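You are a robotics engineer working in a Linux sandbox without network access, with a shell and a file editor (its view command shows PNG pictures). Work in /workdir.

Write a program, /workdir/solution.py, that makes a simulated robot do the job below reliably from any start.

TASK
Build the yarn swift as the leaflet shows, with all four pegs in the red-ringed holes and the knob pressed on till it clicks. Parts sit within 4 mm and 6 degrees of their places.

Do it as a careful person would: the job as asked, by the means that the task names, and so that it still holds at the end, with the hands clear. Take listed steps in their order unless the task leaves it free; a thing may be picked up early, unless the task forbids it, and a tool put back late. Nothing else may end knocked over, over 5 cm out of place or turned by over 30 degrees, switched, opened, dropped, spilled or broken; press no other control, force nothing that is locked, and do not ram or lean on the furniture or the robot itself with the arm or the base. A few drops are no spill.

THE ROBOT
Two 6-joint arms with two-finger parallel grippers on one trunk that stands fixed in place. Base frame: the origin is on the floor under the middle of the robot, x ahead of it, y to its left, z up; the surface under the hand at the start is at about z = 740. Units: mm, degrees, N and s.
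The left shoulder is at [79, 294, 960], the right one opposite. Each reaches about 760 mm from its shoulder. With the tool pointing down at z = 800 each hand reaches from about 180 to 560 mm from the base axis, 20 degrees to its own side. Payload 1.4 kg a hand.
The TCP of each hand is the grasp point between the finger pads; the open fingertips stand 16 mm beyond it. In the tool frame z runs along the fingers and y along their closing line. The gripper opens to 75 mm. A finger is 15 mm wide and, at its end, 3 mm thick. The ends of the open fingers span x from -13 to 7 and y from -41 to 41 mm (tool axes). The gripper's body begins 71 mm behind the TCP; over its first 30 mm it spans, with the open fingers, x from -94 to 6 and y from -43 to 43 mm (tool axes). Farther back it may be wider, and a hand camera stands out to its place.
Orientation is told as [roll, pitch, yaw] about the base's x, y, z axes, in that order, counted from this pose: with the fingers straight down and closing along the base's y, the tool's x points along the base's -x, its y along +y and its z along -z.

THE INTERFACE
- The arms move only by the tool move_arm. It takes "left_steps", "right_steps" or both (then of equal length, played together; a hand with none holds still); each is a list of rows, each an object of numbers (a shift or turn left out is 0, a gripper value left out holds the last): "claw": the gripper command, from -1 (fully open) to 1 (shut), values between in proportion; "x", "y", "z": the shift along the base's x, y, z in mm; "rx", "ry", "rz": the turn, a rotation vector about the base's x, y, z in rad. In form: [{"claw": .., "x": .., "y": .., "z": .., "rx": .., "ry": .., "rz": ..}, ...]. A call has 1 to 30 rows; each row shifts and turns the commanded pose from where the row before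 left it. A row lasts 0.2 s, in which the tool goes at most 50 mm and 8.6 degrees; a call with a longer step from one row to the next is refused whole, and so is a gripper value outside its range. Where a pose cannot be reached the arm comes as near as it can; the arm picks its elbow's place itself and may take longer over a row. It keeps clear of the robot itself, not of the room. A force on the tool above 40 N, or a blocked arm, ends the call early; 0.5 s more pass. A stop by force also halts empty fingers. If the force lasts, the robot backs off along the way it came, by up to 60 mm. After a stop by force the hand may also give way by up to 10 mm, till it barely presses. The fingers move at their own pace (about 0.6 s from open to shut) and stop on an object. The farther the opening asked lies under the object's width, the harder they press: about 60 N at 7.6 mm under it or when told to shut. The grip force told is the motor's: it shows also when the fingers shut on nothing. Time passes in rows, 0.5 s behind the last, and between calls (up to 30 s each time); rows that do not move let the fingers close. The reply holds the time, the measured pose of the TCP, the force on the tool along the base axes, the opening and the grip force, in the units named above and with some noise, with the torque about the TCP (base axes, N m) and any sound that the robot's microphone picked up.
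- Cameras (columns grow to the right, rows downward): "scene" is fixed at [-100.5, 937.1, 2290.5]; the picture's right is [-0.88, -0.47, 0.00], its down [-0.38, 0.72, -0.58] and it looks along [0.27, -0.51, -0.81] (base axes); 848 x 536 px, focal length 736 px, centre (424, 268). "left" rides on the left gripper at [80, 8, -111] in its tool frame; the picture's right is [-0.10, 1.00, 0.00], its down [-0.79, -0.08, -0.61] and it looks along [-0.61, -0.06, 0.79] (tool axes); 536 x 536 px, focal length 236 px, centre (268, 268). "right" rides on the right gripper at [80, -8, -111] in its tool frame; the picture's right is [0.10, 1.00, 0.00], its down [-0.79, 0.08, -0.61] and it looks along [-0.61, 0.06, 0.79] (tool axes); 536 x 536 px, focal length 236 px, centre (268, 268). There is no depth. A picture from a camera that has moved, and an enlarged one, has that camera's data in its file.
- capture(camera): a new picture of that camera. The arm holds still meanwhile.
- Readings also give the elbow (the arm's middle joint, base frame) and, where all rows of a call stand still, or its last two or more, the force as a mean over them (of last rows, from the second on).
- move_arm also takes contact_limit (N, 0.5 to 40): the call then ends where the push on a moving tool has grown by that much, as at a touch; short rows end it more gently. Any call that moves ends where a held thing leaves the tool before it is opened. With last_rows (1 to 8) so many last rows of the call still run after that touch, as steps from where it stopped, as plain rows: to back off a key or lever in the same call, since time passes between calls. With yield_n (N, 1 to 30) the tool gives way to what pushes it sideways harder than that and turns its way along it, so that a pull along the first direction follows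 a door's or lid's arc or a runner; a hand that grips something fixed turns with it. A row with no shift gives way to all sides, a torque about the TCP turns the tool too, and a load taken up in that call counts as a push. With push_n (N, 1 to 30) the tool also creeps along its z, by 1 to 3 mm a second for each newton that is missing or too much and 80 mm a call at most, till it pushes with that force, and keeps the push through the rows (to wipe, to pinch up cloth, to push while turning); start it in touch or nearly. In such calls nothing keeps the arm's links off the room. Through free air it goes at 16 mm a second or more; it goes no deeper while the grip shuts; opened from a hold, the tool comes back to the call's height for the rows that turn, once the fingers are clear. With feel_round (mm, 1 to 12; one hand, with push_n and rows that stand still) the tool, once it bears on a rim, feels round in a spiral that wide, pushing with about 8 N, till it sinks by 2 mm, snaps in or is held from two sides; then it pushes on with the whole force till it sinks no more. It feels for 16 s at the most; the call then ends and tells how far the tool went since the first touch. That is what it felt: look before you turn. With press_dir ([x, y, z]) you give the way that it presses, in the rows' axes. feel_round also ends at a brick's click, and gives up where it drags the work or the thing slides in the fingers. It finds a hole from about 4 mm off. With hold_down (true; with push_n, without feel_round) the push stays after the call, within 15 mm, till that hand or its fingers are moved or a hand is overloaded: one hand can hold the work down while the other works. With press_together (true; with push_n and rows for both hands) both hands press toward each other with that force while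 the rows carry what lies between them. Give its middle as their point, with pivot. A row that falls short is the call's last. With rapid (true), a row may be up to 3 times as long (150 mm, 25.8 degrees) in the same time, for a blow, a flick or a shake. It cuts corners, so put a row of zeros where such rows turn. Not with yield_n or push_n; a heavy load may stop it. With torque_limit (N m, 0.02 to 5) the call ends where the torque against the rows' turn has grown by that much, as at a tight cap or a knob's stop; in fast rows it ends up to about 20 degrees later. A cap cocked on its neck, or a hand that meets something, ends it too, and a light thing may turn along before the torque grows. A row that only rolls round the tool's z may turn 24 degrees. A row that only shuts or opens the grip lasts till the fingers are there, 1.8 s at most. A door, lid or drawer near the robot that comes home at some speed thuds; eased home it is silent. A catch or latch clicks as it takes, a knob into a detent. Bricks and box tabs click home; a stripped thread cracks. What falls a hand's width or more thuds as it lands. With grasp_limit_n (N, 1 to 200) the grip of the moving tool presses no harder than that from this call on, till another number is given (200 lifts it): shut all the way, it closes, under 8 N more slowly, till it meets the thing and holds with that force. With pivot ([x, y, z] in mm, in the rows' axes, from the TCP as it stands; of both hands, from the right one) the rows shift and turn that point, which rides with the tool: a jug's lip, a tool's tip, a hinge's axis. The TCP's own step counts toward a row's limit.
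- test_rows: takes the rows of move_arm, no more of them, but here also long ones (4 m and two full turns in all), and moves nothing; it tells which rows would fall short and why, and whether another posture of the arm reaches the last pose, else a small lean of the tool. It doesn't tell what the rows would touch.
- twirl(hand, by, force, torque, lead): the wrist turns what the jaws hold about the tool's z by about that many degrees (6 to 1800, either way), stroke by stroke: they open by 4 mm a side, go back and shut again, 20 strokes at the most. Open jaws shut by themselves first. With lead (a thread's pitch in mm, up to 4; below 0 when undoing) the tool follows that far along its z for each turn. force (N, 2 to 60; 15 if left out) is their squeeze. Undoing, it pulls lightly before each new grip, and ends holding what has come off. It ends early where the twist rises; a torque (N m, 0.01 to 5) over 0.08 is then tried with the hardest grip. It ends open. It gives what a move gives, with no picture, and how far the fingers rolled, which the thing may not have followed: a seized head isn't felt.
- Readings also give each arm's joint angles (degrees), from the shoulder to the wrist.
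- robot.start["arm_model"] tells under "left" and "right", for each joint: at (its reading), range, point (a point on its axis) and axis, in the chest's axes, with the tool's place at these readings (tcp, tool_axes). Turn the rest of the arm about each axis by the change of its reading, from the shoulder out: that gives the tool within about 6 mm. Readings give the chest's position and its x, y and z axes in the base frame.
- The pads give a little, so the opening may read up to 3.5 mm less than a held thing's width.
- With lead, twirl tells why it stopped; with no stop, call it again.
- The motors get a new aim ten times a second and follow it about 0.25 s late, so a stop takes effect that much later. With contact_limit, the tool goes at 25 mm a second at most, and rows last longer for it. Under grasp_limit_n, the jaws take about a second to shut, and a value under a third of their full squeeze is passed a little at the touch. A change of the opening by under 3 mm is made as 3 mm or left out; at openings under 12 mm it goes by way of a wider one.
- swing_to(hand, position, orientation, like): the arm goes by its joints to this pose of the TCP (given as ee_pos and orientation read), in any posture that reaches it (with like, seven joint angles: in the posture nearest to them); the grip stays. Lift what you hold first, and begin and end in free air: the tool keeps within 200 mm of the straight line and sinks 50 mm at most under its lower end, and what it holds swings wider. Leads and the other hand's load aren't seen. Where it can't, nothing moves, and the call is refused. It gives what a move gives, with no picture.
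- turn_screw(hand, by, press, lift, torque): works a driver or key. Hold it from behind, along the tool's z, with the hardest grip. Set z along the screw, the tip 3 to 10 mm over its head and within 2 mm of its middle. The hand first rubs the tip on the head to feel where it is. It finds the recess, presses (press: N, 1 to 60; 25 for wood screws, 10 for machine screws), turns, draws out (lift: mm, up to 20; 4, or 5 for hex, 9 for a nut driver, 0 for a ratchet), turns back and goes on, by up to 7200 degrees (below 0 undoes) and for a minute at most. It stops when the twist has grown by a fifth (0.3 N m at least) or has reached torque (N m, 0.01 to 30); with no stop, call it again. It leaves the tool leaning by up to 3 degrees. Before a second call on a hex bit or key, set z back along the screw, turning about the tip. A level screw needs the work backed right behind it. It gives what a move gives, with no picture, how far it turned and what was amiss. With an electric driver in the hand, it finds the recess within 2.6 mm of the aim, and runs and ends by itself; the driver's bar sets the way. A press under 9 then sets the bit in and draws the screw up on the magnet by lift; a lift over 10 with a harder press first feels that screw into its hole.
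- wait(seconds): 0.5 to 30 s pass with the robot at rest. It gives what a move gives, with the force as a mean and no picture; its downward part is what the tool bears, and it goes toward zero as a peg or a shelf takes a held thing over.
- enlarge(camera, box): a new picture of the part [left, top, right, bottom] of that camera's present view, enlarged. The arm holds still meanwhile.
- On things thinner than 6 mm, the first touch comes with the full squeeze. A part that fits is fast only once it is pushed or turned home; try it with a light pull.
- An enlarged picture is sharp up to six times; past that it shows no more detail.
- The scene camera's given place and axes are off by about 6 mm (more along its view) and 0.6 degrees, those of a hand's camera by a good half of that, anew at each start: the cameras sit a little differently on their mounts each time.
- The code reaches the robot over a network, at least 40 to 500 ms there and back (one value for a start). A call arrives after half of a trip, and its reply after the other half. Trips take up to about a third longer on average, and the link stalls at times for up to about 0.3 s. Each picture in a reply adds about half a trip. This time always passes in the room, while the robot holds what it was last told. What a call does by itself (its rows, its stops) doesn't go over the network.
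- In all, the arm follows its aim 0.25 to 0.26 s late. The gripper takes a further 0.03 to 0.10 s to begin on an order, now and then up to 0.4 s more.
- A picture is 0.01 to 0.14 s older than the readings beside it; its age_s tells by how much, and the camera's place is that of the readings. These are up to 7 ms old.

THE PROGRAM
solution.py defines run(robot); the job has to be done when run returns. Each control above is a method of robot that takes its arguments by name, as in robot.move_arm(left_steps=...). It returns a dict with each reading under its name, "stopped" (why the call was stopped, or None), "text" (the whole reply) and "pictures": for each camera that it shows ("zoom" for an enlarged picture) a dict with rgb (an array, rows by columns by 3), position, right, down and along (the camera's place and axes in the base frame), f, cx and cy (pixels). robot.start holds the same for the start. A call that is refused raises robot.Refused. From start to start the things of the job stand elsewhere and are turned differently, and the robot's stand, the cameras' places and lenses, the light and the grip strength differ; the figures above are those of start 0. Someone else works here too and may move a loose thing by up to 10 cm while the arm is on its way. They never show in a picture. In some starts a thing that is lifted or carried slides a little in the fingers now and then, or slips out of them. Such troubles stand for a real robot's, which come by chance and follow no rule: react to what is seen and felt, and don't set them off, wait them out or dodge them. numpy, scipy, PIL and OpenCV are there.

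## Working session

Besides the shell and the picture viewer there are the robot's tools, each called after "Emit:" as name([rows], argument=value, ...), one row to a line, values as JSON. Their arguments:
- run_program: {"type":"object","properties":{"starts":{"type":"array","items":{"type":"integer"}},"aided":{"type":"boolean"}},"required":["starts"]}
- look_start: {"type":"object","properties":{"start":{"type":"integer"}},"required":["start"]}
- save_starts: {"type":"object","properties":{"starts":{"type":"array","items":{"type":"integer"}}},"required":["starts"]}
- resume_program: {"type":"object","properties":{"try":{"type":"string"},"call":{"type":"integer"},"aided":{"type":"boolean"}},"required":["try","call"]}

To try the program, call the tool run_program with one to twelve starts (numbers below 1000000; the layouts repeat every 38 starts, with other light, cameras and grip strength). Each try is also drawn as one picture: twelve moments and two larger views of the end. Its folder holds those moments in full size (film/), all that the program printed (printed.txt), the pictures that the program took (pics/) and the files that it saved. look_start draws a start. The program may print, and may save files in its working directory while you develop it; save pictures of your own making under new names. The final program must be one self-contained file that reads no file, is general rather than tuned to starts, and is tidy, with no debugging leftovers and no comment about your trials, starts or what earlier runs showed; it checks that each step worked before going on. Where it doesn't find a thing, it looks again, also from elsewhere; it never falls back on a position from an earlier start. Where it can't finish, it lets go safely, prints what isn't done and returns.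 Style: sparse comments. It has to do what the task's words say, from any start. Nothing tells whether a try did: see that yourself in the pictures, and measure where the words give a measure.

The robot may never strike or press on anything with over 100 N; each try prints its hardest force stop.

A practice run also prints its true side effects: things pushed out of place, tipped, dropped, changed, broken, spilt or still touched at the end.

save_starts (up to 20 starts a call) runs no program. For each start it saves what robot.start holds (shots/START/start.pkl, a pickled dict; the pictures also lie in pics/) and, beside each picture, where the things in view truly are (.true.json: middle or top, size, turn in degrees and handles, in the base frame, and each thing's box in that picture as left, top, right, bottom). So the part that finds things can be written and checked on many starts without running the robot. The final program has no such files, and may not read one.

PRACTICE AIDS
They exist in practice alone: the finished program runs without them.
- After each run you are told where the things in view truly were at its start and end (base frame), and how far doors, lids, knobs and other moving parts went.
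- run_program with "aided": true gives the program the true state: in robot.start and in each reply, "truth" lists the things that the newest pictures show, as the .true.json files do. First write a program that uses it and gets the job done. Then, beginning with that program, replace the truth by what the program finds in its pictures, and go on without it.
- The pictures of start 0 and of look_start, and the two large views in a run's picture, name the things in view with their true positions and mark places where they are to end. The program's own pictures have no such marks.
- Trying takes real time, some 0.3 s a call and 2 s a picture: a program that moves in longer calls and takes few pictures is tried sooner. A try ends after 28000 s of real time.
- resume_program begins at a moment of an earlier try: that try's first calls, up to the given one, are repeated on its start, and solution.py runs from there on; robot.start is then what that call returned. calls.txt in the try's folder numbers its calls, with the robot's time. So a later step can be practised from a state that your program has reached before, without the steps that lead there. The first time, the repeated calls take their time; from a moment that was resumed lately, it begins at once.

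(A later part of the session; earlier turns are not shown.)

```bash
cd /workdir && cat src/50_arm.py src/70_hands.py
```

```text
# The arms

STICK = np.array([.33, 1.35, .92, .75, .6, .62]) * DEG
STICK_PER_NM = np.array([0, .075, 0, 0, 0, 0]) * DEG
RUN_UP = np.array([0, 0, 0, 3.4, 1.7, 1.7]) * DEG
STIFFNESS = np.array([80e3, 80e3, 80e3, 10e3, 10e3, 10e3])
PLAY = .12 * DEG
FINGER = np.array([[4.9, .2, 15.7], [-6.1, -.2, 13.6], [6.1, 2.5, 15.2], [6.2, 7.5, -12.5], [6.3, 20, -42.6],
                   [-30.4, .7, -13.7]])
FINGER_EDGES = [(0, 1), (0, 2), (2, 3), (3, 4), (1, 5)]
FINGER_HULLS = [[(5, 0, 16), (-5.5, 0, 16), (5, 2.6, 16), (-5.5, 2.6, 16), (6, 8, -12), (-29, 8, -12), (6, 0, -12),
                 (-29, 0, -12)],
                [(6, 8, -12), (-29, 8, -12), (6, 0, -12), (-29, 0, -12), (6, 1, -66), (6, 27, -58), (6, 27, -71),
                 (-94, 1, -66), (-94, 27, -66), (-55, 1, -36)]]


def on_both_fingers(points, opening):
    return np.array([np.multiply(points, [1, s, 1]) + [0, s * opening / 2, 0] for s in (1, -1)])


def tool_pose(p, yaw=0., lean=0.):
    """Fingers down at p, turned by yaw and leaning ahead by lean."""
    return pose(rz(yaw) @ rot(np.multiply.outer(lean, [0, -DEG, 0])) @ DOWN, p)


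def blend(A, B, s):
    d = gap(B, A) * np.asarray(s, float)[:, None]
    return pose(rot(d[:, 3:]) @ A[:3, :3], A[:3, 3] + d[:, :3])


class Arm:
    """Commands an arm by its joints, leading each by its friction, and keeps track of where the tool truly is."""

    def __init__(self, rig, hand):
        self.rig, self.hand, self.cal, self.chain = rig, hand, rig.cal, rig.cal.chains[hand]
        self.side, self.eye = 1 if hand == 'left' else -1, nominal_mount(hand)
        self.q, self.way = self.chain.zero, np.zeros(6)
        self.fix, self.fixed_at = np.zeros(6), self.q
        self.read(rig.robot.start)
        self.aim = self.q.copy()
        self.bias, self.stick = np.zeros(6), STICK.copy()
        self.trail, self.nudges = STICK.copy(), np.zeros(6)
        self.holds, self.grip, self.shunned = None, None, []

    def read(self, reply):
        h = self.hand
        R = Rotation.from_euler('xyz', reply[h + '_orientation'], degrees=True).as_matrix() @ DOWN
        told = np.array(reply[h + '_joint angles'])[JOINTS] * DEG
        M, J = self.chain.jacobian(told)
        w = np.r_[[1 / .1] * 3, [1 / (.05 * DEG)] * 3] ** 2
        e = gap(pose(R, reply[h + '_ee_pos']), M)
        q = told + np.linalg.solve(J.T @ (J * w[:, None]) + np.eye(6) / (.04 * DEG) ** 2, J.T @ (w * e))
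        self.way = np.clip(self.way + (q - self.q) / PLAY, -1, 1)
        self.q, self.opening = q, reply[h + '_opening']

    def correction(self, q):
        return self.fix * np.exp(-(np.abs(q - self.fixed_at).max(-1, keepdims=True) / (20 * DEG)) ** 2)

    def camera(self, q=None):
        q = self.q if q is None else q
        return self.cal.camera(self.hand, q + self.correction(q), self.way)

    def tool(self, q=None):
        return self.camera(q) @ inv(self.eye)

    def joints(self, M):
        """Motor angles that put the tool at M."""
        q = self.cal.motors(self.hand, M @ self.eye, self.way)[0]
        return self.chain.within(q - self.correction(q), 1.5)

    def links(self, q=None):
        return self.cal.links(self.hand, self.camera(q))[0]

    def leeway(self, M):
        """For the tool at M: the links' angles, and the least spare and slack that they and the motors have."""
        links, spare = self.cal.links(self.hand, M @ self.eye)
        motors, left = self.cal.motors(self.hand, M @ self.eye, self.way)
        return links, np.minimum(spare, left), np.minimum(self.chain.slack(links), self.chain.slack(motors))

    def shoulder(self):
        return apply(inv(self.cal.board()), self.chain.point[0])

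    def lever(self, point):
        """How the joints shift a point that rides with the tool, and how they turn it."""
        board = self.cal.board()
        _, axes, points = self.chain.frames(self.links())
        axes, points = axes @ board[:3, :3], apply(inv(board), points)
        return np.r_[np.cross(axes, point - points).T, axes.T]

    def effects(self, change, point):
        """How many mm each joint's share of the change is worth at the point."""
        return np.abs(change) * np.maximum(norm(self.lever(point)[:3], axis=0), 170)

    def send(self, aims, claw=None, **options):
        aims = self.chain.within(np.array(aims), .4)
        poses, rows = self.chain.fk(np.vstack([self.aim, aims])), []
        for d in gap(poses[1:], poses[:-1]):
            n = int(max(norm(d[:3]) / 48, norm(d[3:]) / .145)) + 1
            rows += [dict(zip(('x', 'y', 'z', 'rx', 'ry', 'rz'), (d / n).tolist()))] * n
        if claw is not None:
            rows = [dict(row, claw=float(np.clip(1 - claw / 37.5, -1, 1))) for row in rows]
        self.aim = aims[-1]
        for i in range(0, len(rows), 30):
            reply = self.rig.call('move_arm', **{self.hand + '_steps': rows[i:i + 30]}, **options)
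            if reply['stopped'] or 'out of reach' in reply['text']:
                self.aim = self.q
                raise Failed(f'the {self.hand} arm stopped short: {reply["stopped"] or "out of reach"}')
        return reply

    def rest(self):
        """Takes the strain off the joints by an absolute command, since a long sum of rows drifts."""
        self.bias = self.bias / 2
        aim = self.chain.within(self.q + self.lead(0), .4)
        M = self.chain.fk(aim)
        angles = Rotation.from_matrix(M[:3, :3] @ DOWN).as_euler('xyz', degrees=True)
        try:
            self.rig.call('swing_to', hand=self.hand, position=M[:3, 3].tolist(), orientation=angles.tolist(),
                          like=np.insert(aim / DEG, 2, 0).tolist())
            self.aim = aim
        except Refused:
            dbg('!! refused', None)
            self.send([aim])
        dbg('rest', None, bias=self.bias / DEG, stick=self.stick / DEG)

    def lead(self, way, q=None):
        """How far the command has to run ahead of joints that move this way, against friction and the load."""
        q, sag = self.q if q is None else q, 0
        if self.holds:
            M, axes, points = self.chain.frames(q)
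            sag = np.cross(axes, (M @ self.grip)[:3, 3] - points)[:, 2] * SHAPES[self.holds].weight / STIFFNESS
        return self.bias + way * (self.stick + STICK_PER_NM * (self.chain.gravity(q) - 11.5)) + sag

    def learn(self, way, before):
        """Learns the friction from where the joints that were to slide came to rest."""
        sign = np.round(way)
        slid = (self.q - before) * sign > .1 * DEG
        miss = np.where(slid, self.aim - self.q - self.lead(way), sign * .25 * DEG) * (sign != 0)
        self.bias = np.clip(self.bias + .35 * miss, -DEG, DEG)
        self.stick = np.clip(self.stick + .12 * miss * sign, .6 * STICK, 1.5 * STICK)

    def follow(self, qs, speed, claw=None, free=True):
        """Runs along a path of joint angles, easing in and out."""
        qs = np.vstack([self.q, qs])
        poses = self.chain.fk(qs)
        d = gap(poses[1:], poses[:-1])
        bend = self.links(qs)[:, 2] - self.chain.straight
        elbow = np.abs(np.diff(bend)) / np.sin(np.minimum(bend[1:], np.pi / 2))
        steps = np.max([norm(d[:, :3], axis=1), 300 * norm(d[:, 3:], axis=1), speed * 1.6 * elbow], 0)
        run = np.r_[0, np.cumsum(steps + 1e-6)]
        t = np.linspace(0, 1, int(1.35 * run[-1] / (speed / 5)) + 3)
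        s = run[-1] * (t - .35 * np.sin(2 * np.pi * t) / (2 * np.pi))
        qs = np.stack([np.interp(s, run, column) for column in qs.T], 1)
        way, aims = np.zeros(6), []
        for k in range(1, len(qs)):
            step = qs[min(k + 1, len(qs) - 1)] - qs[max(k - 2, 0)]
            way = np.clip(way + step / (.25 * DEG), -1, 1)
            aims.append(qs[k] + self.lead(way, qs[k]))
        self.send(aims + aims[-1:], claw)
        late = qs[-min(4, len(qs))]
        if free:
            self.learn(np.where(np.abs(qs[-1] - late) > .7 * DEG, way, 0), late)
        if run[-1] > 100:
            self.trail, self.nudges = (self.trail + self.stick) / 2, np.zeros(6)

    def eased(self, poses, slack):
        """Motor angles for the poses, with the tool leaning outward as far as it takes to keep this slack."""
        outward = unit((poses[-1, :3, 3] - self.shoulder()) * [1, 1, 0])
        leans = rot(np.outer(np.arange(0, 40, 1.5) * DEG, np.cross(outward, UP)))
        leaned = pose(leans @ poses[:, None, :3, :3], poses[:, None, :3, 3])
        return self.joints(leaned[np.arange(len(poses)), (self.leeway(leaned)[2].T >= slack).argmax(0)])

    def line(self, start, goal, slack=0.):
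        n = int(norm(gap(goal, start) * [1, 1, 1, 300, 300, 300]) / 12) + 2
        first = self.leeway(start)[2] - .1
        return self.eased(blend(start, goal, np.linspace(0, 1, n)), np.minimum(first + np.arange(n) * slack / 4, slack))

    def move(self, *goals, speed=90, free=True):
        legs = [self.line(start, goal)[1:] for start, goal in zip((self.tool(),) + goals, goals)]
        self.follow(np.concatenate(legs), speed, None, free)

    def slide(self, change, moving, run_up=.45, free=True):
        """Turns the chosen joints by change; small turns stick, so they are made with a run-up."""
        way, rest = np.sign(change) * moving, self.q + self.lead(0)
        back = np.where(np.abs(change) < .35 * DEG, run_up * DEG, 0) * np.abs(way)
        first = self.q - way * back + self.lead(np.where(back > 0, -way, .7 * way))
        last = np.where(moving, self.q + change + self.lead(way), rest)
        before = self.q - way * back
        self.send([first] * (1 + back.any()) + [(first + last) / 2, last, last])
        if free:
            self.learn(way, before)

    def nudge(self, change, moving):
        """Turns wrist joints by a little, always from the same side so that they come to rest alike."""
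        rest, goal = self.q + self.lead(0), self.q + change
        last = rest + change + self.trail
        run_up = RUN_UP * self.rig.random.uniform(.85, 1.3, 6)
        self.send([np.where(moving, last - run_up * back, rest) for back in (1, 1, .5, 0, 0, .3)])
        self.bias = np.clip(self.bias - np.where(moving, 0, self.q - goal + change), -DEG, DEG)
        self.nudges += moving
        self.trail += moving * np.clip(goal - self.q, -.5 * DEG, .5 * DEG) / (.3 + np.clip(self.nudges, 1, 3))

    def strain(self, point, force):
        """How far the command has to run ahead of the joints to push with this force at the point."""
        return force @ self.lever(point)[:3] / STIFFNESS

    def rub(self, M, point, way, distance, force):
        """Bears towards the tool pose M and pushes the point along way, to overcome force and go on by distance."""
        bearing, push = self.joints(M), self.strain(point, way)
        push *= force + distance / (way @ self.lever(point)[:3] @ push)
        on = np.clip((bearing - self.q + push * [0, 0, 0, 1, 1, 0]) / (.25 * DEG), -1, 1)
        ramp = np.r_[0, 0, np.linspace(.15, 1, 9), 1, 1]
        self.send([bearing + push * s + self.lead(on) for s in ramp])

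    def relax(self):
        self.send(np.linspace(self.aim, self.q + self.lead(0), 4)[1:])

    def settle(self, M, within=1.5, tries=3):
        """Brings all joints near their angles for M."""
        for _ in range(tries):
            change = self.joints(M) - self.q
            moving = self.effects(change, M[:3, 3]) > within
            if not moving.any():
                break
            self.slide(change, moving)

    def claw(self, opening):
        self.send([self.aim], opening)

    def screens(self, camera):
        T = camera @ inv(self.eye)
        solids = [hull(P) for points in FINGER_HULLS for P in on_both_fingers(points, self.opening)]
        return [placed(solid, T) for solid in solids + [box((-96, -48, -250), (12, 48, -68))]]

    def rise(self, by, speed, free=True):
        self.move(shifted(self.tool(), UP * by), speed=speed, free=free)

    def held(self):
        return self.tool() @ self.grip

    def look(self, at=None, span=None):
        """A picture, enlarged to span mm round the point at, and placed by the board's grid."""
        view = self.rig.picture(self.hand, self.camera(), at, span)
        placed_view, first = view, len(self.cal.views[self.hand]) < 3
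        if not view.locate(first) and at is not None:
            placed_view = self.rig.picture(self.hand, self.camera())
            placed_view.locate(first)
        if placed_view.info is not None:
            view.C, view.info = placed_view.C, placed_view.info
            self.cal.learn(self.hand, self.q, self.way, view.C, view.info)
            self.fix, self.fixed_at = self.cal.motors(self.hand, view.C, self.way)[0] - self.q, self.q
        view.screens = self.screens(view.C)
        return view

    def find_fingers(self, views):
        """Measures where the camera sits on the hand, from pictures that show the fingers."""
        fingers = Shape('grey', lines=on_both_fingers(FINGER, self.opening)[:, FINGER_EDGES].reshape(-1, 2, 3))
        own = [View(view.picture, self.cal.mount(self.hand), self.hand) for view in views]
        starts = [flat(0, 0, 0)] + [flat(*d) for d in np.r_[np.eye(3), -np.eye(3)] * 4]
        best = best_fit(fit(fingers, M, [4, 4, 5, .35, .35, .35], own) for M in starts)
        self.eye = inv(best.M) @ self.cal.mount(self.hand)
        dbg('fingers', None, support=best.support, off=best.M[:3, 3])
        for view in views:
            view.screens = self.screens(view.C)


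class Rig:
    """The robot with its two arms and their calibration."""

    def __init__(self, robot):
        self.robot, self.random = robot, np.random.default_rng(0)
        self.cal = Calibration({h: Chain(robot.start, h) for h in HANDS})
        self.arms = {h: Arm(self, h) for h in HANDS}

    def call(self, name, **arguments):
        try:
            reply = getattr(self.robot, name)(**arguments)
        except self.robot.Refused as reason:
            raise Refused(f'{name} was refused: {reason}') from None
        for arm in self.arms.values():
            if arm.hand + '_ee_pos' in reply:
                arm.read(reply)
        return reply

    def picture(self, camera, C, at=None, span=None):
        whole = View(self.robot.start['pictures'][camera], C, camera)
        rows = whole.size[1]
        half = rows if at is None else max(rows / 12, span / 2 * whole.f / max(whole.depth(np.asarray(at)), 1))
        if half > .45 * rows:
            return View(self.call('capture', camera=camera)['pictures'][camera], C, camera)
        half = np.round(half * whole.size / rows)
        mid = np.round(np.clip(whole.project(at), half, whole.size - half))
        frame = [int(b) for b in np.r_[mid - half, mid + half]]
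        return View(self.call('enlarge', camera=camera, box=frame)['pictures']['zoom'], C, camera)


# Handling

IN_BLOCK = dict(zip(STANDING, ((-100, 0, 7), (-50, 0, 7), (50, 0, 7), (100, 0, 7), (0, 0, 5))))
UPRIGHT = np.array([2, 2, .1, 1, 1, 1])
# x, y to the hand's own side, yaw and lean of the tool, high over the table
PARKED = ((250, 500, 35, 0), (340, 530, 0, 0), (330, 560, -30, 0))
SURVEYS = (((330, 430, 15, 0), (470, 410, -10, 12), (440, 120, -20, 12), (330, 130, -45, 0)),
           ((330, 560, 45, 0), (540, 300, 10, 15), (400, 260, -60, 0), (300, 30, -25, -10)))
GOOD, FAIR, FAINT = .66, .48, .4  # support of a fit
EMPTY = 3.5  # fingers that close further hold nothing


def framing(name, M):
    """The point and the span for an enlarged picture of the part."""
    size = SHAPES[name].size
    return (apply(M, UP * size[2] * .4), 170) if SHAPES[name].round else (None, None)


def around(name, M):
    """Poses to start a search from, the nearest first."""
    shifts = np.r_[np.zeros((1, 3)), circle(6) * 6, circle(12) * 12]
    turns = (0,) if SHAPES[name].round else (0, 4, -4)
    return [shifted(M, d) @ flat(0, 0, 0, turn) for d in shifts for turn in turns]


class Hands(Planner):
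    """Looks at parts, takes them, carries them and lets them go."""

    def high_pose(self, arm, x, y, yaw, lean):
        z = 968 + 25 * (ARMS[1] in self.done)
        return inv(self.rig.cal.board()) @ tool_pose((x, arm.side * y, z), arm.side * yaw, lean)

    def look_around(self, places):
        """Pictures from above by each empty hand."""
        views = []
        for arm in self.arms:
            self.park(arm)
        for arm in self.free_arms():
            own, first = [], not self.rig.cal.views[arm.hand]
            for place in places:
                self.fly(arm, self.high_pose(arm, *place))
                own.append(arm.look())
                dbg('survey', own[-1], located=own[-1].info is not None)
            located = [view for view in own if view.info is not None]
            if first:
                arm.find_fingers(own)
                self.find_board(arm, located)
            self.park(arm)
            views += located
        return views

    def find_board(self, arm, views):
        """The grid repeats, so the board's outline has to tell which of its squares the views show."""
        if not views:
            raise Failed('cannot find the board')
        middle = Survey(views).board_middle()
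        dbg('middle', None, middle=middle)
        self.rig.cal.recentre(arm.hand, middle)
        arm.fix = np.zeros(6)
        for view in views:
            view.C = shifted(view.C, -middle)
            view.screens = arm.screens(view.C)

    def fly(self, arm, goal):
        if self.things:
            self.travel(arm, goal)
        else:
            arm.move(goal, speed=200)

    def travel(self, arm, goal, opening=None):
        up, over, down = self.route(arm, goal, opening)
        if norm(gap(arm.tool(up[-1]), arm.tool())[:3]) > 12:
            arm.follow(up[1:], 130)
        arm.follow(np.r_[over, down], 190, opening)
        if arm.holds:
            self.things[arm.holds] = arm.held()

    def park(self, arm):
        """Takes the hand out to its own side, to the first of its places there that it can get to with its load."""
        goals = [self.high_pose(arm, *place) for place in PARKED]
        if min(norm(gap(goal, arm.tool())[:3]) for goal in goals) < 40:
            return
        for goal in goals[:-1]:
            with contextlib.suppress(Blocked):
                return self.fly(arm, goal)
        return self.fly(arm, goals[-1])

    def make_way(self, arm):
        self.park(self.other(arm))

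    def look_at(self, arm, name):
        return arm.look(*framing(name, self.things[name]))

    def measure(self, name, views, spread, start=None, reach=2.5):
        start = self.things[name] if start is None else start
        return fit(SHAPES[name], start, spread, views, solids_of(self.things, name), reach)

    def search(self, name, views, spread, starts):
        """The fit from the first start, or, if that is poor, the best one in the newest view from any start."""
        best = self.measure(name, views, spread, starts[0], 3)
        for start in starts:
            if best.support > GOOD or best.count < 12:
                break
            found = self.measure(name, views[-1:], spread, start, 4)
            if found.support > best.support + .04 and found.count > 20:
                best = found
        return best

    def expected(self, name):
        """Where a loose part should be, and how free it is there."""
        M = self.things[name]
        floor, upright = ground(M[:3, 3]), name in STANDING and not fallen(M)
        if upright and M[2, 3] > 2.5:
            floor = IN_BLOCK[name][2]
        elif name in STANDING and not upright:
            floor += SHAPES[name].size[0] / 2
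        if abs(wrap(tilt_of(M), 90)) > 1.5 + 2 * upright or abs(M[2, 3] - floor) > 2.5:
            return M, FREE
        return levelled(M, floor), UPRIGHT if upright else LEVEL

    def update_loose(self, name, views):
        M, spread = self.expected(name)
        found = self.search(name, views, spread, around(name, M))
        if found.support < GOOD and name not in STANDING:
            found = aslant(SHAPES[name], found, views, solids_of(self.things, name))
        dbg('loose ' + name, views[-1], found, moved=gap(found.M, M) * [1, 1, 1, 57, 57, 57])
        if found.support < (FAINT if fallen(M) else FAIR) or found.count < 25:
            raise Lost(name)
        self.things[name] = found.M

    def examine(self, name):
        """A close look from above at a rod that has fallen, to tell its ends apart."""
        M = self.things[name]
        point = apply(M, UP * SHAPES[name].size[2] / 2)
        arm = min(self.free_arms(), key=lambda a: norm(a.shoulder() - point))
        x, y, _ = apply(self.rig.cal.board(), point)
        self.make_way(arm)
        self.travel(arm, self.high_pose(arm, np.clip(x + 30, 320, 450), y * arm.side, 0, 0))
        view = arm.look(point, 170)
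        found = lying_fit(SHAPES[name], flat(*point, heading(M)), [view], solids_of(self.things, name))
        dbg('examine ' + name, view, found, moved=gap(found.M, M) * [1, 1, 1, 57, 57, 57])
        if found.support > FAINT:
            self.things[name] = found.M

    def update_held(self, arm, view):
        """Measures how the part sits in the fingers, in which it may have slid or turned."""
        name, T = arm.holds, view.C @ inv(arm.eye)
        M = self.things[name] = T @ arm.grip
        found = self.measure(name, [view], information([.7, .2, .2, .3, 1, .3], T), reach=1.5)
        best, count = found.support + .035, found.count
        drops = (0, 5, 11, -5) + (17, 23, 29) * (name in STANDING)
        for drop, turn in itertools.product(drops, (0, -6, 6, -13, 13, -22, 22)):
            start = shifted(pivoted(M, T[:3, 1] * turn * DEG, apply(T, UP * 10)), -UP * drop)
            slid = self.measure(name, [view], information([3, .3, 3, .4, 4, .4], T), start, 3.)
            moved = gap(slid.M, M)
            score = slid.support - .008 * norm(moved[3:]) / DEG - .012 * max(moved[2], 0)
            if score > best and slid.count > .6 * count:
                best, found = score, slid
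            if found.support > GOOD:
                break
        dbg('held ' + name, view, found, moved=gap(inv(T) @ found.M, arm.grip) * [1, 1, 1, 57, 57, 57])
        self.things[name], arm.grip = found.M, inv(T) @ found.M

    def sight(self, arm):
        if arm.opening < EMPTY:
            raise Failed(f'the {arm.holds} has slipped out')
        view = arm.look(*framing(arm.holds, shifted(arm.held(), -UP * 20)))
        self.update_held(arm, view)
        return view

    def reach_round(self, plan, name):
        """Brings the open fingers round the part, measuring it on the way; returns the tool pose aimed at."""
        arm, grip, tilt = plan.arm, inv(self.things[name]) @ plan.pick, tilt_of(self.things[name])
        above = top_of(name, self.things[name]) - plan.pick[2, 3] + 23
        opening = grip_width(name) + 14 + 4 * (name in PEGS) + abs(plan.roll) / 3
        self.make_way(arm)
        self.travel(arm, shifted(plan.pick, UP * (above + 13)), opening)
        arm.rest()
        views = [self.look_at(arm, name)]
        self.update_loose(name, views)
        if abs(tilt_of(self.things[name]) - tilt) > 6:
            raise Lost(name)
        goal = self.things[name] @ grip
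        dbg('over', None, err=gap(arm.tool(), goal) * [1, 1, 1, 57, 57, 57])
        arm.move(shifted(goal, UP * above), speed=55)
        arm.settle(shifted(goal, UP * above), 3.5, 2)
        arm.move(goal, speed=55)
        upright = name in STANDING and not fallen(self.things[name])
        allowed = [2.5, 1.8, 4] if upright else [2.5, 4, 2] if SHAPES[name].round else [6, 4, 2.5]
        for attempt in range(4):
            views.append(self.look_at(arm, name))
            self.update_loose(name, views[-2:])
            goal = self.things[name] @ grip
            miss = gap(inv(goal) @ arm.tool(), np.eye(4))
            dbg('at grip', None, miss=miss * [1, 1, 1, 57, 57, 57])
            if (np.abs(miss) < np.array(allowed + [.035, .035, .05]) * (1 + attempt / 3)).all():
                return goal
            arm.settle(goal, 1.3, 2)
        raise Failed(f'the hand does not get round the {name}')

    def take(self, name, target):
        plan = self.plan(name, target) or self.plan(name, target, margin=0)
        if plan is None:
            raise Failed(f'no hand can take the {name}')
        dbg('take ' + name, None, hand=plan.arm.hand, cost=plan.cost, roll=plan.roll)
        arm, goal = plan.arm, self.reach_round(plan, name)
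        arm.claw(0)
        dbg('shut', None, opening=arm.opening)
        if not -4.5 < arm.opening - grip_width(name) < 3:
            raise Failed(f'the fingers missed the {name}')
        view = self.look_at(arm, name)
        closing = arm.tool()[:3, 1]
        pushed = closing * (closing @ gap(arm.tool(), goal)[:3])
        centred = shifted(self.things[name] @ rolled(name, plan.roll), pushed)
        found = self.measure(name, [view], [2, 2, .15 + abs(plan.roll) / 6, 1, 1, 2], centred, 3)
        dbg('gripped', view, found, moved=gap(found.M, self.things[name]) * [1, 1, 1, 57, 57, 57], grip=(inv(arm.tool()) @ found.M)[:3, 3])
        arm.holds, arm.grip, pinch = name, inv(arm.tool()) @ found.M, arm.opening
        arm.rise(28, 45, free=False)
        if arm.opening < pinch - 2.5:
            arm.holds = None
            raise Lost(name)
        return arm

    def holding(self, name, target):
        """The arm that holds the part so that it can go to target. What is held awkwardly is put aside first."""
        for arm in self.arms:
            plan = arm.holds == name and self.plan(name, target)
            if arm.holds and (not plan or plan.cost > 4 and name not in STANDING):
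                self.set_down(arm, self.free_spot(arm.holds, self.things, levelled(self.things[FEET[0]], 0)))
        return self.holder(name) or self.take(name, target)

    def facing(self, arm, target):
        """The like turn of target at which the hand holds the part best."""
        costs = self.held_costs(arm, target, self.things)
        if not np.isfinite(costs.min()):
            raise Failed(f'the hand cannot bring the {arm.holds} to its place')
        return spins(arm.holds)[costs.argmin()]

    def carry(self, arm, M):
        self.make_way(arm)
        self.travel(arm, M @ inv(arm.grip))

    def bring(self, arm, M, speed=40, free=True):
        arm.move(M @ inv(arm.grip), speed=speed, free=free)

    def let_go(self, arm):
        name, arm.holds = arm.holds, None
        self.things[name] = arm.held()
        arm.relax()
        arm.claw(grip_width(name) + 11 + 4 * (name in PEGS))
        arm.rise(top_of(name, self.things[name]) + 32 - arm.tool()[2, 3], 60)

    def set_down(self, arm, spot):
        name, goal = arm.holds, spot @ self.facing(arm, spot)
        self.carry(arm, shifted(goal, UP * 22))
        arm.rest()
        self.sight(arm)
        for extra in (1.5, 5):
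            self.bring(arm, shifted(goal, -UP * extra), free=False)
            dbg('lowered', None, miss=gap(arm.held(), goal) * [1, 1, 1, 57, 57, 57])
            if arm.held()[2, 3] < goal[2, 3] + 2:
                break
        self.let_go(arm)
        self.things[name] = levelled(self.things[name], goal[2, 3])
        self.update_loose(name, [self.look_at(arm, name)])

    def shift(self, name, spot):
        self.set_down(self.holding(name, spot), spot)
```

```bash
cd /workdir && cat src/80_fit.py src/85_job.py src/90_run.py
```

```text
# Fitting

THREADED = ('riser', 'ring') + ARMS
SHOULDER, STUB_TOP = 78., 89.
ARM_PLAY = np.array([1, 1, .3, 1.5, 1.5, 2])
ARM_DIP = 10.  # an arm gives way by so much at a red hole before the swift begins to tip
KNOB_RESTS = 3.  # above its seat, before it is pressed
# how exactly a part is aimed: outward, sideways and in yaw at 50 mm
AIM_WITHIN = {'upper foot': (.45, .22, .2), 'upper arm': (.4, .3, .4), **dict.fromkeys(STANDING, (.6, .6, .6))}


class Aim:
    """How a held part is to pass its rims when the shoulder alone lets it down, the arm's most exact motion."""

    def __init__(self, arm, goal, rim):
        self.goal, self.R, self.round = goal, goal[:3, :3], SHAPES[arm.holds].round
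        J = arm.lever(goal[:3, 3])[:, 1]
        self.axis, self.pivot = J[3:], goal[:3, 3] + np.cross(J[3:], J[:3])
        self.top = self.last = goal[2, 3] + rim
        self.points, self.heights = np.zeros((2, 3)), [self.top] * 2
        if arm.holds == 'upper foot':
            # The notches meet one way at full height and the other way at half height. The foot is tilted so that
            # the walls which the shoulder's arc moves towards the lower foot enter first and guide the rest.
            drift = -J[:3] @ self.R[:, :2] / J[2]
            second = np.abs(drift).argmax()
            self.last -= rim / 2
            self.points[1 - second, second] = (19, -19)[second] * np.sign(drift[second])
            self.points[second, 2] = rim / 2 * second
            self.heights = self.top - rim / 2 * np.array([1 - second, 0])
            dip = np.clip(drift / .15, -1, 1) * FOOT_DIPS[[1 - second, second]]
            # The guiding wall turns the lower foot as it pushes it, which a twist allows for.
            self.second, self.twist = second, .3 * np.clip(drift / .06, -1, 1).prod()
            self.R = rz(self.twist * (1 + 10 * np.abs(drift).min())) @ self.R @ rot([-dip[1], -dip[0], 0])

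    def turned_to(self, M, z):
        for _ in range(3):
            angle = (z - M[2, 3]) / np.cross(self.axis, M[:3, 3] - self.pivot)[2]
            M = pivoted(M, self.axis * angle, self.pivot)
        return M

    def error(self, M):
        """The shift and turn that a part at M lacks."""
        shift = 0
        for axis, point, z in zip(self.goal[:3, :2].T, self.points, self.heights):
            at_rim = self.turned_to(M @ flat(*point), z)[:3, 3]
            shift = shift + axis * (axis @ (self.goal[:3, 3] - at_rim))
        turn = 0 if self.round else wrap(yaw_of(self.R) - yaw_of(self.turned_to(M, self.last)), 180)
        return np.r_[shift[:2], turn * DEG]

    def lesson(self, M):
        """What the aim of a foot that has stopped at M lacked for that rim: along x and y of its place, and in yaw."""
        shift = self.error(M)[:2] @ self.goal[:2, :2]
        if M[2, 3] > self.last + 7:
            return np.r_[shift * (np.arange(2) != self.second), 0]
        return np.r_[shift * (np.arange(2) == self.second), self.twist - wrap(yaw_of(M) - yaw_of(self.goal), 180)]

    def hover(self):
        M = pose(self.R, (*self.goal[:2, 3], self.last))
        return self.turned_to(shifted(M, self.error(M) * [1, 1, 0]), self.top + 5.5)


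class Fitter(Hands):
    """Puts parts on the swift."""

    def update_stand(self, views):
        """Measures the feet, and moves along what is built on them."""
        name = FEET[FEET[1] in self.done]
        before = levelled(self.things[name], 0)
        found = self.search(name, views, LEVEL, around(name, before))
        dbg('stand', views[-1], found, moved=gap(found.M, before) * [1, 1, 1, 57, 57, 57])
        if found.support >= FAIR and found.count >= 40:
            self.move_along(self.done, levelled(found.M, 0) @ inv(before))
        elif found.count >= 100 or ARMS[0] not in self.done:
            raise Lost(name)

    def move_along(self, names, change):
        for name in names:
            self.things[name] = change @ self.things[name]

    def update_spindle(self, views):
        """Measures the spindle, which may lean in its hole."""
        upright = self.seat('spindle')[0]
        leans = np.r_[np.zeros((1, 3)), circle(6) * .9, circle(12) * 1.8] * DEG
        starts = [self.things['spindle']] + [pivoted(upright, lean, apply(upright, UP * 10)) for lean in leans]
        found = best_fit(self.measure('spindle', views, [.3, .3, .1, .4, .4, 1], M, 1.5) for M in starts)
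        dbg('spindle', views[-1], found, top=apply(inv(upright) @ found.M, UP * 89))
        if found.support > FAIR and found.count > 25:
            self.things['spindle'] = found.M

    def update_arms(self, name, views, swing=14):
        """Measures an arm, which may have swung round the spindle or dipped, and moves along what it bears."""
        before = self.things[name]
        level = flat(*apply(self.things['spindle'], UP * 67)[:2], SEATS[name][0], yaw_of(before))
        turns = sorted(np.arange(-swing, swing + 1, 1.75), key=abs)
        starts = [pose(before[:3, :3], level[:3, 3] + d) for d in np.r_[np.zeros((1, 3)), circle(6) * 3, circle(8) * 6]]
        starts += [level @ pose(rot([0, dip * DEG, turn * DEG])) for turn in turns for dip in (0, -2.5, 2.5)]
        found = self.search(name, views, ARM_PLAY, starts)
        dbg('arms ' + name, views[-1], found, moved=gap(found.M, before) * [1, 1, 1, 57, 57, 57], z=found.M[2, 3], tilt=tilt_of(found.M))
        if found.support < FAIR + .05:
            raise Lost(name)
        self.move_along([n for n in self.done if n in ARMS + PEGS], found.M @ inv(before))

    def hole(self, name, side):
        return pose(rz(yaw_of(self.things[name])), apply(self.things[name], (side * RED_HOLE, 0, PEG_SEAT)))

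    def seat(self, name):
        """Where the part belongs, by the parts that bear it, and how far above that it meets the first tight rim."""
        t = self.things
        if name == 'upper foot':
            return levelled(t['lower foot'], 0) @ flat(0, 0, 0, 90), 24.
        if name == 'spindle':
            return levelled(t['upper foot'], SEATS[name][0]), 24 - SEATS[name][0]
        if name in PEGS:
            return self.hole(*self.holes[name]), 18 - PEG_SEAT
        z, turn = SEATS[name]
        if name == 'upper arm':
            return levelled(t['lower arm'], z) @ flat(0, 0, 0, 90), 18.
        x, y, rim = apply(t['spindle'], UP * (STUB_TOP if name == 'knob' else SHOULDER))
        return flat(x, y, z, yaw_of(t['lower foot']) + turn), rim - z

    def update_support(self, name, views, afresh=False):
        if name in PEGS:
            self.update_arms(self.holes[name][0], views)
            return
        self.update_stand(views)
        if afresh and 'spindle' in self.done:
            self.update_spindle(views)
        if name == 'upper arm':
            self.update_arms('lower arm', views)

    def hover(self, arm, aim):
        """Brings the part to a little above the rim, near its place; tells whether it was there already."""
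        for attempt in range(5):
            M, goal = arm.held(), aim.hover()
            miss = norm(aim.error(M)[:2])
            tilt = norm(gap(aim.turned_to(M, goal[2, 3]), goal)[3:5]) / DEG
            dbg('hover', None, error=aim.error(M) * [1, 1, 57], height=M[2, 3] - aim.top, tilt=tilt)
            if 2.5 < M[2, 3] - aim.top < 9.5 and miss < 4 and tilt < 1.4:
                break
            if M[2, 3] < aim.top + 1 and attempt:
                goal = aim.turned_to(goal, goal[2, 3] + 2 * attempt)
            q = arm.joints(goal @ inv(arm.grip))
            if norm(gap(arm.tool(q) @ arm.grip, goal)[:3]) > 6:
                raise Failed(f'the hand cannot hold the {arm.holds} over its place')
            arm.slide(q - arm.q, arm.effects(q - arm.q, M[:3, 3]) > 1.3)
        return attempt == 0

    def trim(self, arm, aim, within):
        """Works the wrist's joints till the part is aimed."""
        free = 2 if aim.round else 3
        for _ in range(7):
            M = arm.held()
            error, J = aim.error(M), arm.lever(M[:3, 3])
            A = np.r_[J[:2] - np.outer(J[:2, 1], J[2]) / J[2, 1], J[5:]][:, 3:]
            change = np.zeros(6)
            change[3:3 + free] = np.linalg.solve(A[:free, :free], error[:free])
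            effect = np.abs(change[3:] * np.r_[norm(A[:2, :2], axis=0), 50])
            dbg('trim', None, error=error * [1, 1, 57], height=M[2, 3] - aim.top, change=change[3:] / DEG, trail=arm.trail[3:] / DEG)
            if (effect < within).all() or not 1.5 < M[2, 3] - aim.top < 12:
                return
            arm.nudge(change, np.r_[0, 0, 0, effect > .8 * within])

    def align(self, arm, spin, offset):
        name, views, within = arm.holds, [], np.array(AIM_WITHIN.get(arm.holds, (.4, .4, .4)))
        for k in range(6):
            views = views[-1:] + [self.sight(arm)]
            self.update_support(name, views)
            goal, rim = self.seat(name)
            aim = Aim(arm, goal @ spin @ flat(*offset[:2], 0, offset[2]), rim)
            if self.hover(arm, aim):
                error = aim.error(arm.held())
                outward = unit(np.cross(UP, aim.axis))[:2]
                parts = np.abs([error[:2] @ outward, error[:2] @ aim.axis[:2], 50 * error[2]])
                if (parts < within * (1.4 + .15 * k)).all():
                    dbg('aligned', None, parts=parts)
                    break
            self.trim(arm, aim, within)
        return aim

    def sink(self, arm, z, then=None):
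        """Moves the part to height z by the shoulder alone, then straight on to a place if one is given."""
        M = arm.held()
        change = np.eye(6)[1] * (z - M[2, 3]) / arm.lever(M[:3, 3])[2, 1]
        aims = [arm.q + change * s + arm.lead(np.sign(change)) for s in (0, .35, .7, 1, 1, 1)]
        if then is not None:
            onward = arm.joints(shifted(arm.tool(), then - M[:3, 3])) - arm.q - change
            way = np.clip(onward / (.25 * DEG), -1, 1)
            aims += [arm.q + change + onward * s + arm.lead(way) for s in (.3, .65, 1, 1)]
        arm.send(aims)

    def offset_from_seat(self, arm, spin):
        name = arm.holds
        self.update_support(name, [self.sight(arm)])
        goal = self.seat(name)[0] @ spin
        miss = gap(arm.held(), goal)
        dbg('DEPTH ' + name, None, rim=self.seat(name)[1], miss=miss * [1, 1, 1, 57, 57, 57], own=miss[:3] @ goal[:3, :2])
        return goal, miss[:3]

    def rub(self, arm, goal, miss, count):
        """Slides a part that rests on a rim towards its place, with its free side dipped so that it catches."""
        way, dipped = unit(-miss * [1, 1, 0]), -1
        if arm.holds == 'upper arm' and miss[2] < 10.4:
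            along = goal[:3, :2].T @ way
            axis = int(abs(along[1]) > abs(along[0])) ^ (count == 3)
            way, dipped = goal[:3, axis] * np.sign(along[axis]), (-1, 1)[axis]
        R, point = rot(np.cross(UP, way) * dipped * 2.5 * DEG) @ goal[:3, :3], arm.held()[:3, 3]
        dbg('rub', None, way=way[:2], count=count)
        arm.rub(pose(R, point - UP * (6 + count)) @ inv(arm.grip), point, way, norm(miss[:2]) + 1.5, 1 + .6 * count)

    def lower(self, arm, spin, aim):
        """Works the aimed part down to its seat; tells whether it got there."""
        name, rim = arm.holds, aim.top - aim.goal[2, 3]
        rests = KNOB_RESTS * (name == 'knob')
        if aim.last < aim.top:
            self.sink(arm, aim.top - 5.5)
            if self.offset_from_seat(arm, spin)[1][2] > rim - 2:
                return False
            self.sink(arm, aim.last - 7.5)
        else:
            self.sink(arm, aim.top - 3, np.r_[aim.goal[:2, 3], aim.top - 7])
        goal, miss = self.offset_from_seat(arm, spin)
        before, stalls = aim.last - goal[2, 3] + .5, 0
        while miss[2] > rests + 2 + (name in PEGS):
            entered = miss[2] < rim - 1.5
            stalled = miss[2] > before - 2
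            stalls += stalled
            if name in PEGS and goal[2, 3] < SEATS[ARMS[0]][0] + PEG_SEAT - ARM_DIP:
                return False
            if stalled and (name in THREADED[:3] or name == 'upper arm' and entered) and stalls < 7:
                self.rub(arm, goal, miss, stalls - 1)
            elif not stalled or entered and stalls < 4 and name != 'upper foot':
                depth = miss[2] - rests + 2 - (name in PEGS) + 2.5 * stalls * stalled if entered else miss[2] - rim + 7
                self.bring(arm, shifted(goal, UP * (miss[2] - depth)), free=False)
            else:
                return False
            before = miss[2]
            goal, miss = self.offset_from_seat(arm, spin)
        return True

    def press(self, arm, spin):
        """Presses the knob harder and harder till it clicks."""
        for force in (10, 14, 18, 22, 26, 30):
            M = arm.held()
            q = arm.joints(pose(self.seat('knob')[0][:3, :3] @ spin[:3, :3], M[:3, 3] - UP * 3) @ inv(arm.grip))
            last = q + arm.lead(np.clip((q - arm.q) / (.25 * DEG), -1, 1)) + arm.strain(M[:3, 3], -UP * force)
            reply = arm.send([arm.aim + (last - arm.aim) * s for s in (.2, .4, .6, .8, 1, 1, 1)])
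            self.clicked = bool(re.search('heard.*(snap|click)', reply['text']))
            dbg('press', None, f=force, clicked=self.clicked, force=reply[arm.hand + '_contact_force'], z=arm.held()[2, 3])
            if self.clicked or norm(arm.held()[:2, 3] - M[:2, 3]) > 8:
                break
        arm.relax()
        return self.clicked

    def approach(self, arm, spin):
        """Looks at the part and its place from well above, and threads it over the spindle's stub if it goes there."""
        name = arm.holds
        self.update_support(name, [self.sight(arm)], True)
        goal, rim = self.seat(name)
        if name in THREADED[:3]:
            over = shifted(goal @ spin, UP * (rim + STUB_TOP - SHOULDER + 6))
            self.bring(arm, over, 55)
            self.sight(arm)
            arm.settle(over @ inv(arm.grip), 1.3, 3)
        self.bring(arm, Aim(arm, goal @ spin, rim).hover())

    def fit_in(self, name):
        arm = self.holding(name, self.seat(name)[0])
        goal, rim = self.seat(name)
        spin, room = self.facing(arm, goal), 22 if name in PEGS + FEET else 50
        self.carry(arm, shifted(goal @ spin, UP * (rim + room)))
        offset = np.zeros(3)
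        for attempt in range(12):
            dbg('TRIAL ' + name, None)
            arm.rest()
            self.approach(arm, spin)
            scatter = .3 * max(attempt - 1, 0) if name in STANDING + ('knob',) else .35 * (attempt > 2)
            aim = self.align(arm, spin, offset + rz(attempt * 135.)[:, 0] * scatter)
            if self.lower(arm, spin, aim) and (name != 'knob' or self.press(arm, spin)):
                break
            if name == 'upper foot':
                lacked = Aim(arm, self.seat(name)[0] @ spin, rim).lesson(arm.held())
                offset = np.clip(offset + np.clip(lacked, -1, 1) * [.45, .45, .7], -1, 1)
                dbg('lesson', None, lacked=lacked, offset=offset)
                self.sink(arm, aim.top + 12)
            else:
                goal = self.seat(name)[0] @ spin
                self.bring(arm, shifted(goal, UP * (aim.top + .6 * room - goal[2, 3])), 45, free=False)
        else:
            raise Failed(f'the {name} does not go in')
        self.let_go(arm)
        self.things[name] = self.seat(name)[0] @ spin
        views = [self.look_at(arm, name)]
        self.update_support(name, views)
        if not self.at_seat(name, views):
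            raise Failed(f'the {name} is not seated')
        self.done.append(name)
        if name in THREADED[:3]:
            self.update_spindle([arm.look(apply(self.things['spindle'], UP * SHOULDER), 150)])

    def at_seat(self, name, views):
        """Measures a part that should be in its place, and tells whether it is."""
        seat = self.seat(name)[0]
        seat = seat @ flat(0, 0, 0, np.round((yaw_of(self.things[name]) - yaw_of(seat)) / 180) * 180)
        turns = (0, -2, 2, -4, 4, -6, 6) if name in ARMS else (0,)
        starts = [seat @ flat(0, 0, up, turn) for up in (0, 4, 9) for turn in turns]
        found = self.search(name, views, [1, 1, 1.2, 1.5, 1.5, 2], starts)
        miss = gap(found.M, seat)
        dbg('built ' + name, views[-1], found, miss=miss * [1, 1, 1, 57, 57, 57])
        if found.support < FAIR:
            return False
        self.things[name] = found.M
        return norm(miss[:2]) < 3.5 and miss[2] < 3 and tilt_of(found.M) < 6


# The job

TROUBLES = Failed, LookupError, ValueError  # a fit or plan that breaks down counts as a failed step


@contextlib.contextmanager
def told():
    """Prints a trouble and goes on."""
    try:
        yield
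    except TROUBLES as trouble:
        print('Trouble:', trouble)


class Builder(Fitter):
    """Goes through the leaflet's steps and recovers from troubles."""

    def __init__(self, robot):
        super().__init__(Rig(robot))
        self.site, self.holes, self.clicked = None, {}, False

    def take_stock(self):
        """Looks at everything from above, and from more places if something is missing."""
        views = []
        for places in SURVEYS:
            views += self.look_around(places)
            walls = [placed(box((0, -230, 0), (10, 270, 310)), LEAFLET)]
            walls += solids_of({n: self.things[n] for n in ARMS if n in self.done})
            missing = self.identify(Survey(views, walls))
            dbg('STOCK', None, missing=str(missing), done=len(self.done))
            if not missing:
                break
        else:
            raise Failed('cannot find the ' + ', the '.join(missing))
        for name in STANDING:
            if fallen(self.things[name]) and not self.holder(name):
                self.examine(name)

    def identify(self, survey):
        """Brings the places of all things up to date; returns those that were not found."""
        if FEET[1] in self.done:
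            self.find_swift(survey)
        else:
            self.done.clear()
        largest_first = ('block',) + ARMS + FEET + ('riser', 'ring', 'knob') + STANDING
        loose = [n for n in largest_first if n not in self.done and not self.holder(n)]
        for name in loose:
            if name in self.things:
                M, spread = self.expected(name)
                found = self.measure(name, survey.views, spread, M, 4)
                dbg('still ' + name, None, found)
                self.things[name] = found.M
                if found.support < .55:
                    del self.things[name]
        for name in loose:
            if name not in self.things:
                M = self.find_in_block(name, survey.views) if name in STANDING else survey.find(name, self.things)
                if M is None and name in STANDING:
                    M = survey.find_rod(name, self.things)
                if M is not None:
                    self.things[name] = M
        return [name for name in loose if name not in self.things]

    def find_in_block(self, name, views):
        if 'block' not in self.things:
            return None
        places = [levelled(self.things['block'], 0) @ flat(*IN_BLOCK[n]) for n in STANDING if SHAPES[n] is SHAPES[name]]
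        for M in sorted(places, key=lambda M: -M[1, 3]):
            if all(norm(M[:2, 3] - self.things[n][:2, 3]) > 20 for n in STANDING if n in self.things):
                found = self.measure(name, views, UPRIGHT, M, 3)
                dbg('in block ' + name, None, found)
                if found.support > .4:
                    return found.M
        return None

    def find_swift(self, survey):
        """Measures what is built, and whether the pegs and the part that was put on last are seated."""
        views, before = survey.views, self.things[FEET[1]]
        found = self.measure(FEET[1], views, LEVEL, levelled(before, 0), 4)
        others = {n: M for n, M in self.things.items() if n not in self.done}
        for M in survey.candidates('dark', SHAPES[FEET[1]].size, others, 3) if found.support < .55 else ():
            start = flat(*M[:2, 3], 0, yaw_of(before) + wrap(yaw_of(M) - yaw_of(before), 90))
            found = best_fit([found, survey.settled(FEET[1], start, [])])
        dbg('swift', None, found, moved=gap(found.M, before) * [1, 1, 1, 57, 57, 57])
        self.move_along(self.done, levelled(found.M, 0) @ inv(levelled(before, 0)))
        self.things[FEET[0]] = self.measure(FEET[0], views, LEVEL, levelled(self.things[FEET[0]], 0), 3).M
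        for name in (n for n in ARMS if n in self.done):
            self.find_arm(name, views)
        for name in [n for n in self.done if n in PEGS] + [n for n in self.remaining()[:1] if not self.holder(n)]:
            if name in self.things and (name not in PEGS or name in self.holes):
                was = self.things[name]
                near = norm(was[:2, 3] - self.seat(name)[0][:2, 3]) < 30
                self.done = [n for n in self.done if n != name]
                if near and self.at_seat(name, views) and (name != 'knob' or self.clicked):
                    self.done.append(name)

    def find_arm(self, name, views):
        before = self.things[name]
        level = flat(*self.things['spindle'][:2, 3], SEATS[name][0], yaw_of(before))
        best = self.measure(name, views, ARM_PLAY, level, 4)
        for turn in sorted(np.arange(-44, 45, 2), key=abs):
            if best.support > GOOD:
                break
            best = best_fit([best, self.measure(name, views, ARM_PLAY, level @ flat(0, 0, 0, turn), 4)])
        dbg('find arm', None, best, moved=gap(best.M, before) * [1, 1, 1, 57, 57, 57])
        along = [n for n in self.done if n in (name, ARMS[1]) or n in PEGS and self.holes[n][0] == name]
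        self.move_along(along, best.M @ inv(before))

    def remaining(self):
        return [name for name in STEPS if name not in self.done]

    def make_room(self):
        """Settles where the swift stands, and moves aside what is in the way."""
        site = levelled(self.things[FEET[0]], 0)
        if not self.done and self.site is not None and norm(gap(site, self.site) * [1, 1, 0, 0, 0, 170]) < 20:
            self.done.append(FEET[0])
        site, moves = (site, self.clearing(site)) if self.done else self.choose_site()
        dbg('SITE', None, at=site[:2, 3], yaw=yaw_of(site), moves=str([n for n, _ in moves]))
        for name, spot in moves:
            self.shift(name, spot)
        self.done, self.site = self.done or [FEET[0]], levelled(self.things[FEET[0]], 0)

    def fit_peg(self, peg):
        """Fills the farthest free red hole, with whichever peg gets there best, if need be by way of another hole."""
        taken, near = [self.holes[n] for n in self.done if n in PEGS], self.things['block'][:2, 3] - [400, 0]
        free = [hole for hole in itertools.product(ARMS, (1, -1)) if hole not in taken]
        free.sort(key=lambda hole: -norm(self.hole(*hole)[:2, 3] - near))
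        loose = [peg] if self.holder(peg) else [n for n in PEGS if n not in self.done]
        plans = {n: self.plan(n, self.hole(*free[0])) for n in loose}
        best = min(loose, key=lambda n: (plans[n].cost if plans[n] else 99) - self.things[n][1, 3] / 40)
        self.things[peg], self.things[best] = self.things[best], self.things[peg]
        if not plans[best]:
            k = self.relay(peg, self.hole(*free[0]), [self.hole(*h) for h in free[1:]], self.things)
            dbg('RELAY', None, k=k)
            if k is None:
                raise Failed('no hand can bring a peg to the far hole')
            self.holes[peg] = free[1 + k]
            self.fit_in(peg)
            self.done.remove(peg)
        self.holes[peg] = free[0]
        self.fit_in(peg)

    def skew(self):
        """By how much the arms are turned from their place over the feet."""
        return np.mean([wrap(yaw_of(self.things[n]) - yaw_of(self.things[FEET[0]]) - SEATS[n][1], 180)
                        for n in ARMS if n in self.done])

    def turn_arms(self, skew):
        for _ in range(4):
            if abs(skew - self.skew()) > 2:
                self.swing(self.skew() + np.clip(skew - self.skew(), -25, 25))

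    def swing(self, skew):
        """Takes an arm loosely between the fingers and swings it round the spindle."""
        arm, name, grip = self.plan_swing(skew - self.skew())
        dbg('SWING', None, turn=skew - self.skew(), hand=arm.hand, name=name, x=grip[0, 3])
        self.make_way(arm)
        self.travel(arm, shifted(self.things[name] @ grip, UP * 45), 52)
        arm.rest()
        self.update_arms(name, [arm.look()])
        start = self.things[name] @ grip
        arm.move(shifted(start, UP * 28), start, speed=50)
        self.update_arms(name, [arm.look()])
        arm.settle(self.things[name] @ grip, 2.5, 2)
        arm.claw(36)
        for _ in range(3):
            self.update_arms(name, [arm.look()])
            turn = skew - self.skew()
            dbg('skew', None, skew=self.skew())
            if abs(turn) < 1.2:
                break
            arm.move(*[self.swung(turn * s)[name] @ grip for s in (.25, .5, .75, 1)], speed=25, free=False)
            self.things = self.swung(turn)
        arm.claw(52)
        arm.rise(45, 50)

    def fit_part(self, name):
        if name in PEGS:
            self.fit_peg(name)
            return
        if ARMS[0] in self.done and not self.holder(name):
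            self.turn_arms(self.skew() + self.uncovering(name))
        self.fit_in(name)

    def build(self):
        """Takes stock first, after any trouble and at the end; tells whether the swift was seen complete."""
        troubles = []
        for _ in range(20):
            try:
                self.take_stock()
                if not self.remaining() and abs(self.skew()) < 3:
                    return True
                self.make_room()
                for name in self.remaining():
                    self.fit_part(name)
                self.turn_arms(0)
            except TROUBLES as trouble:
                print('Trouble:', trouble)
                dbg('TROUBLE', None, e=str(trouble) if isinstance(trouble, Failed) else print(traceback.format_exc()))
                self.back_off(shun=not isinstance(trouble, Lost) or str(trouble) in troubles)
                troubles.append(str(trouble))
                if troubles[-6:].count(str(trouble)) == 6:
                    break
        return False

    def back_off(self, shun):
        """Frees the hands from whatever they touch; with shun, later plans avoid the pose in which a hand failed."""
        for arm in self.arms:
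            name = arm.holds
            if name and arm.opening < EMPTY:
                del self.things[name]
                arm.holds = None
            with told():
                arm.relax()
                if arm.tool()[2, 3] < 190:
                    arm.shunned += [arm.tool()] * shun
                    if not arm.holds:
                        arm.claw(min(arm.opening + 10, 75))
                    arm.rise(min(70, 205 - arm.tool()[2, 3]), 50, free=False)
                arm.rest()
            if arm.holds:
                self.things[name] = arm.held()

    def give_up(self):
        """Sets down what the hands hold, takes them away and tells what is not done."""
        for arm in self.arms * 3:
            with told():
                if arm.holds:
                    self.set_down(arm, self.free_spot(arm.holds, self.things))
            self.back_off(shun=True)
            with told():
                self.park(arm)
        print('Not done:', ', '.join(self.remaining()) or 'turning the arms to their place over the feet')


def run(robot):
    job = Builder(robot)
    if job.build():
        print('The swift is built.')
    else:
        job.give_up()
```

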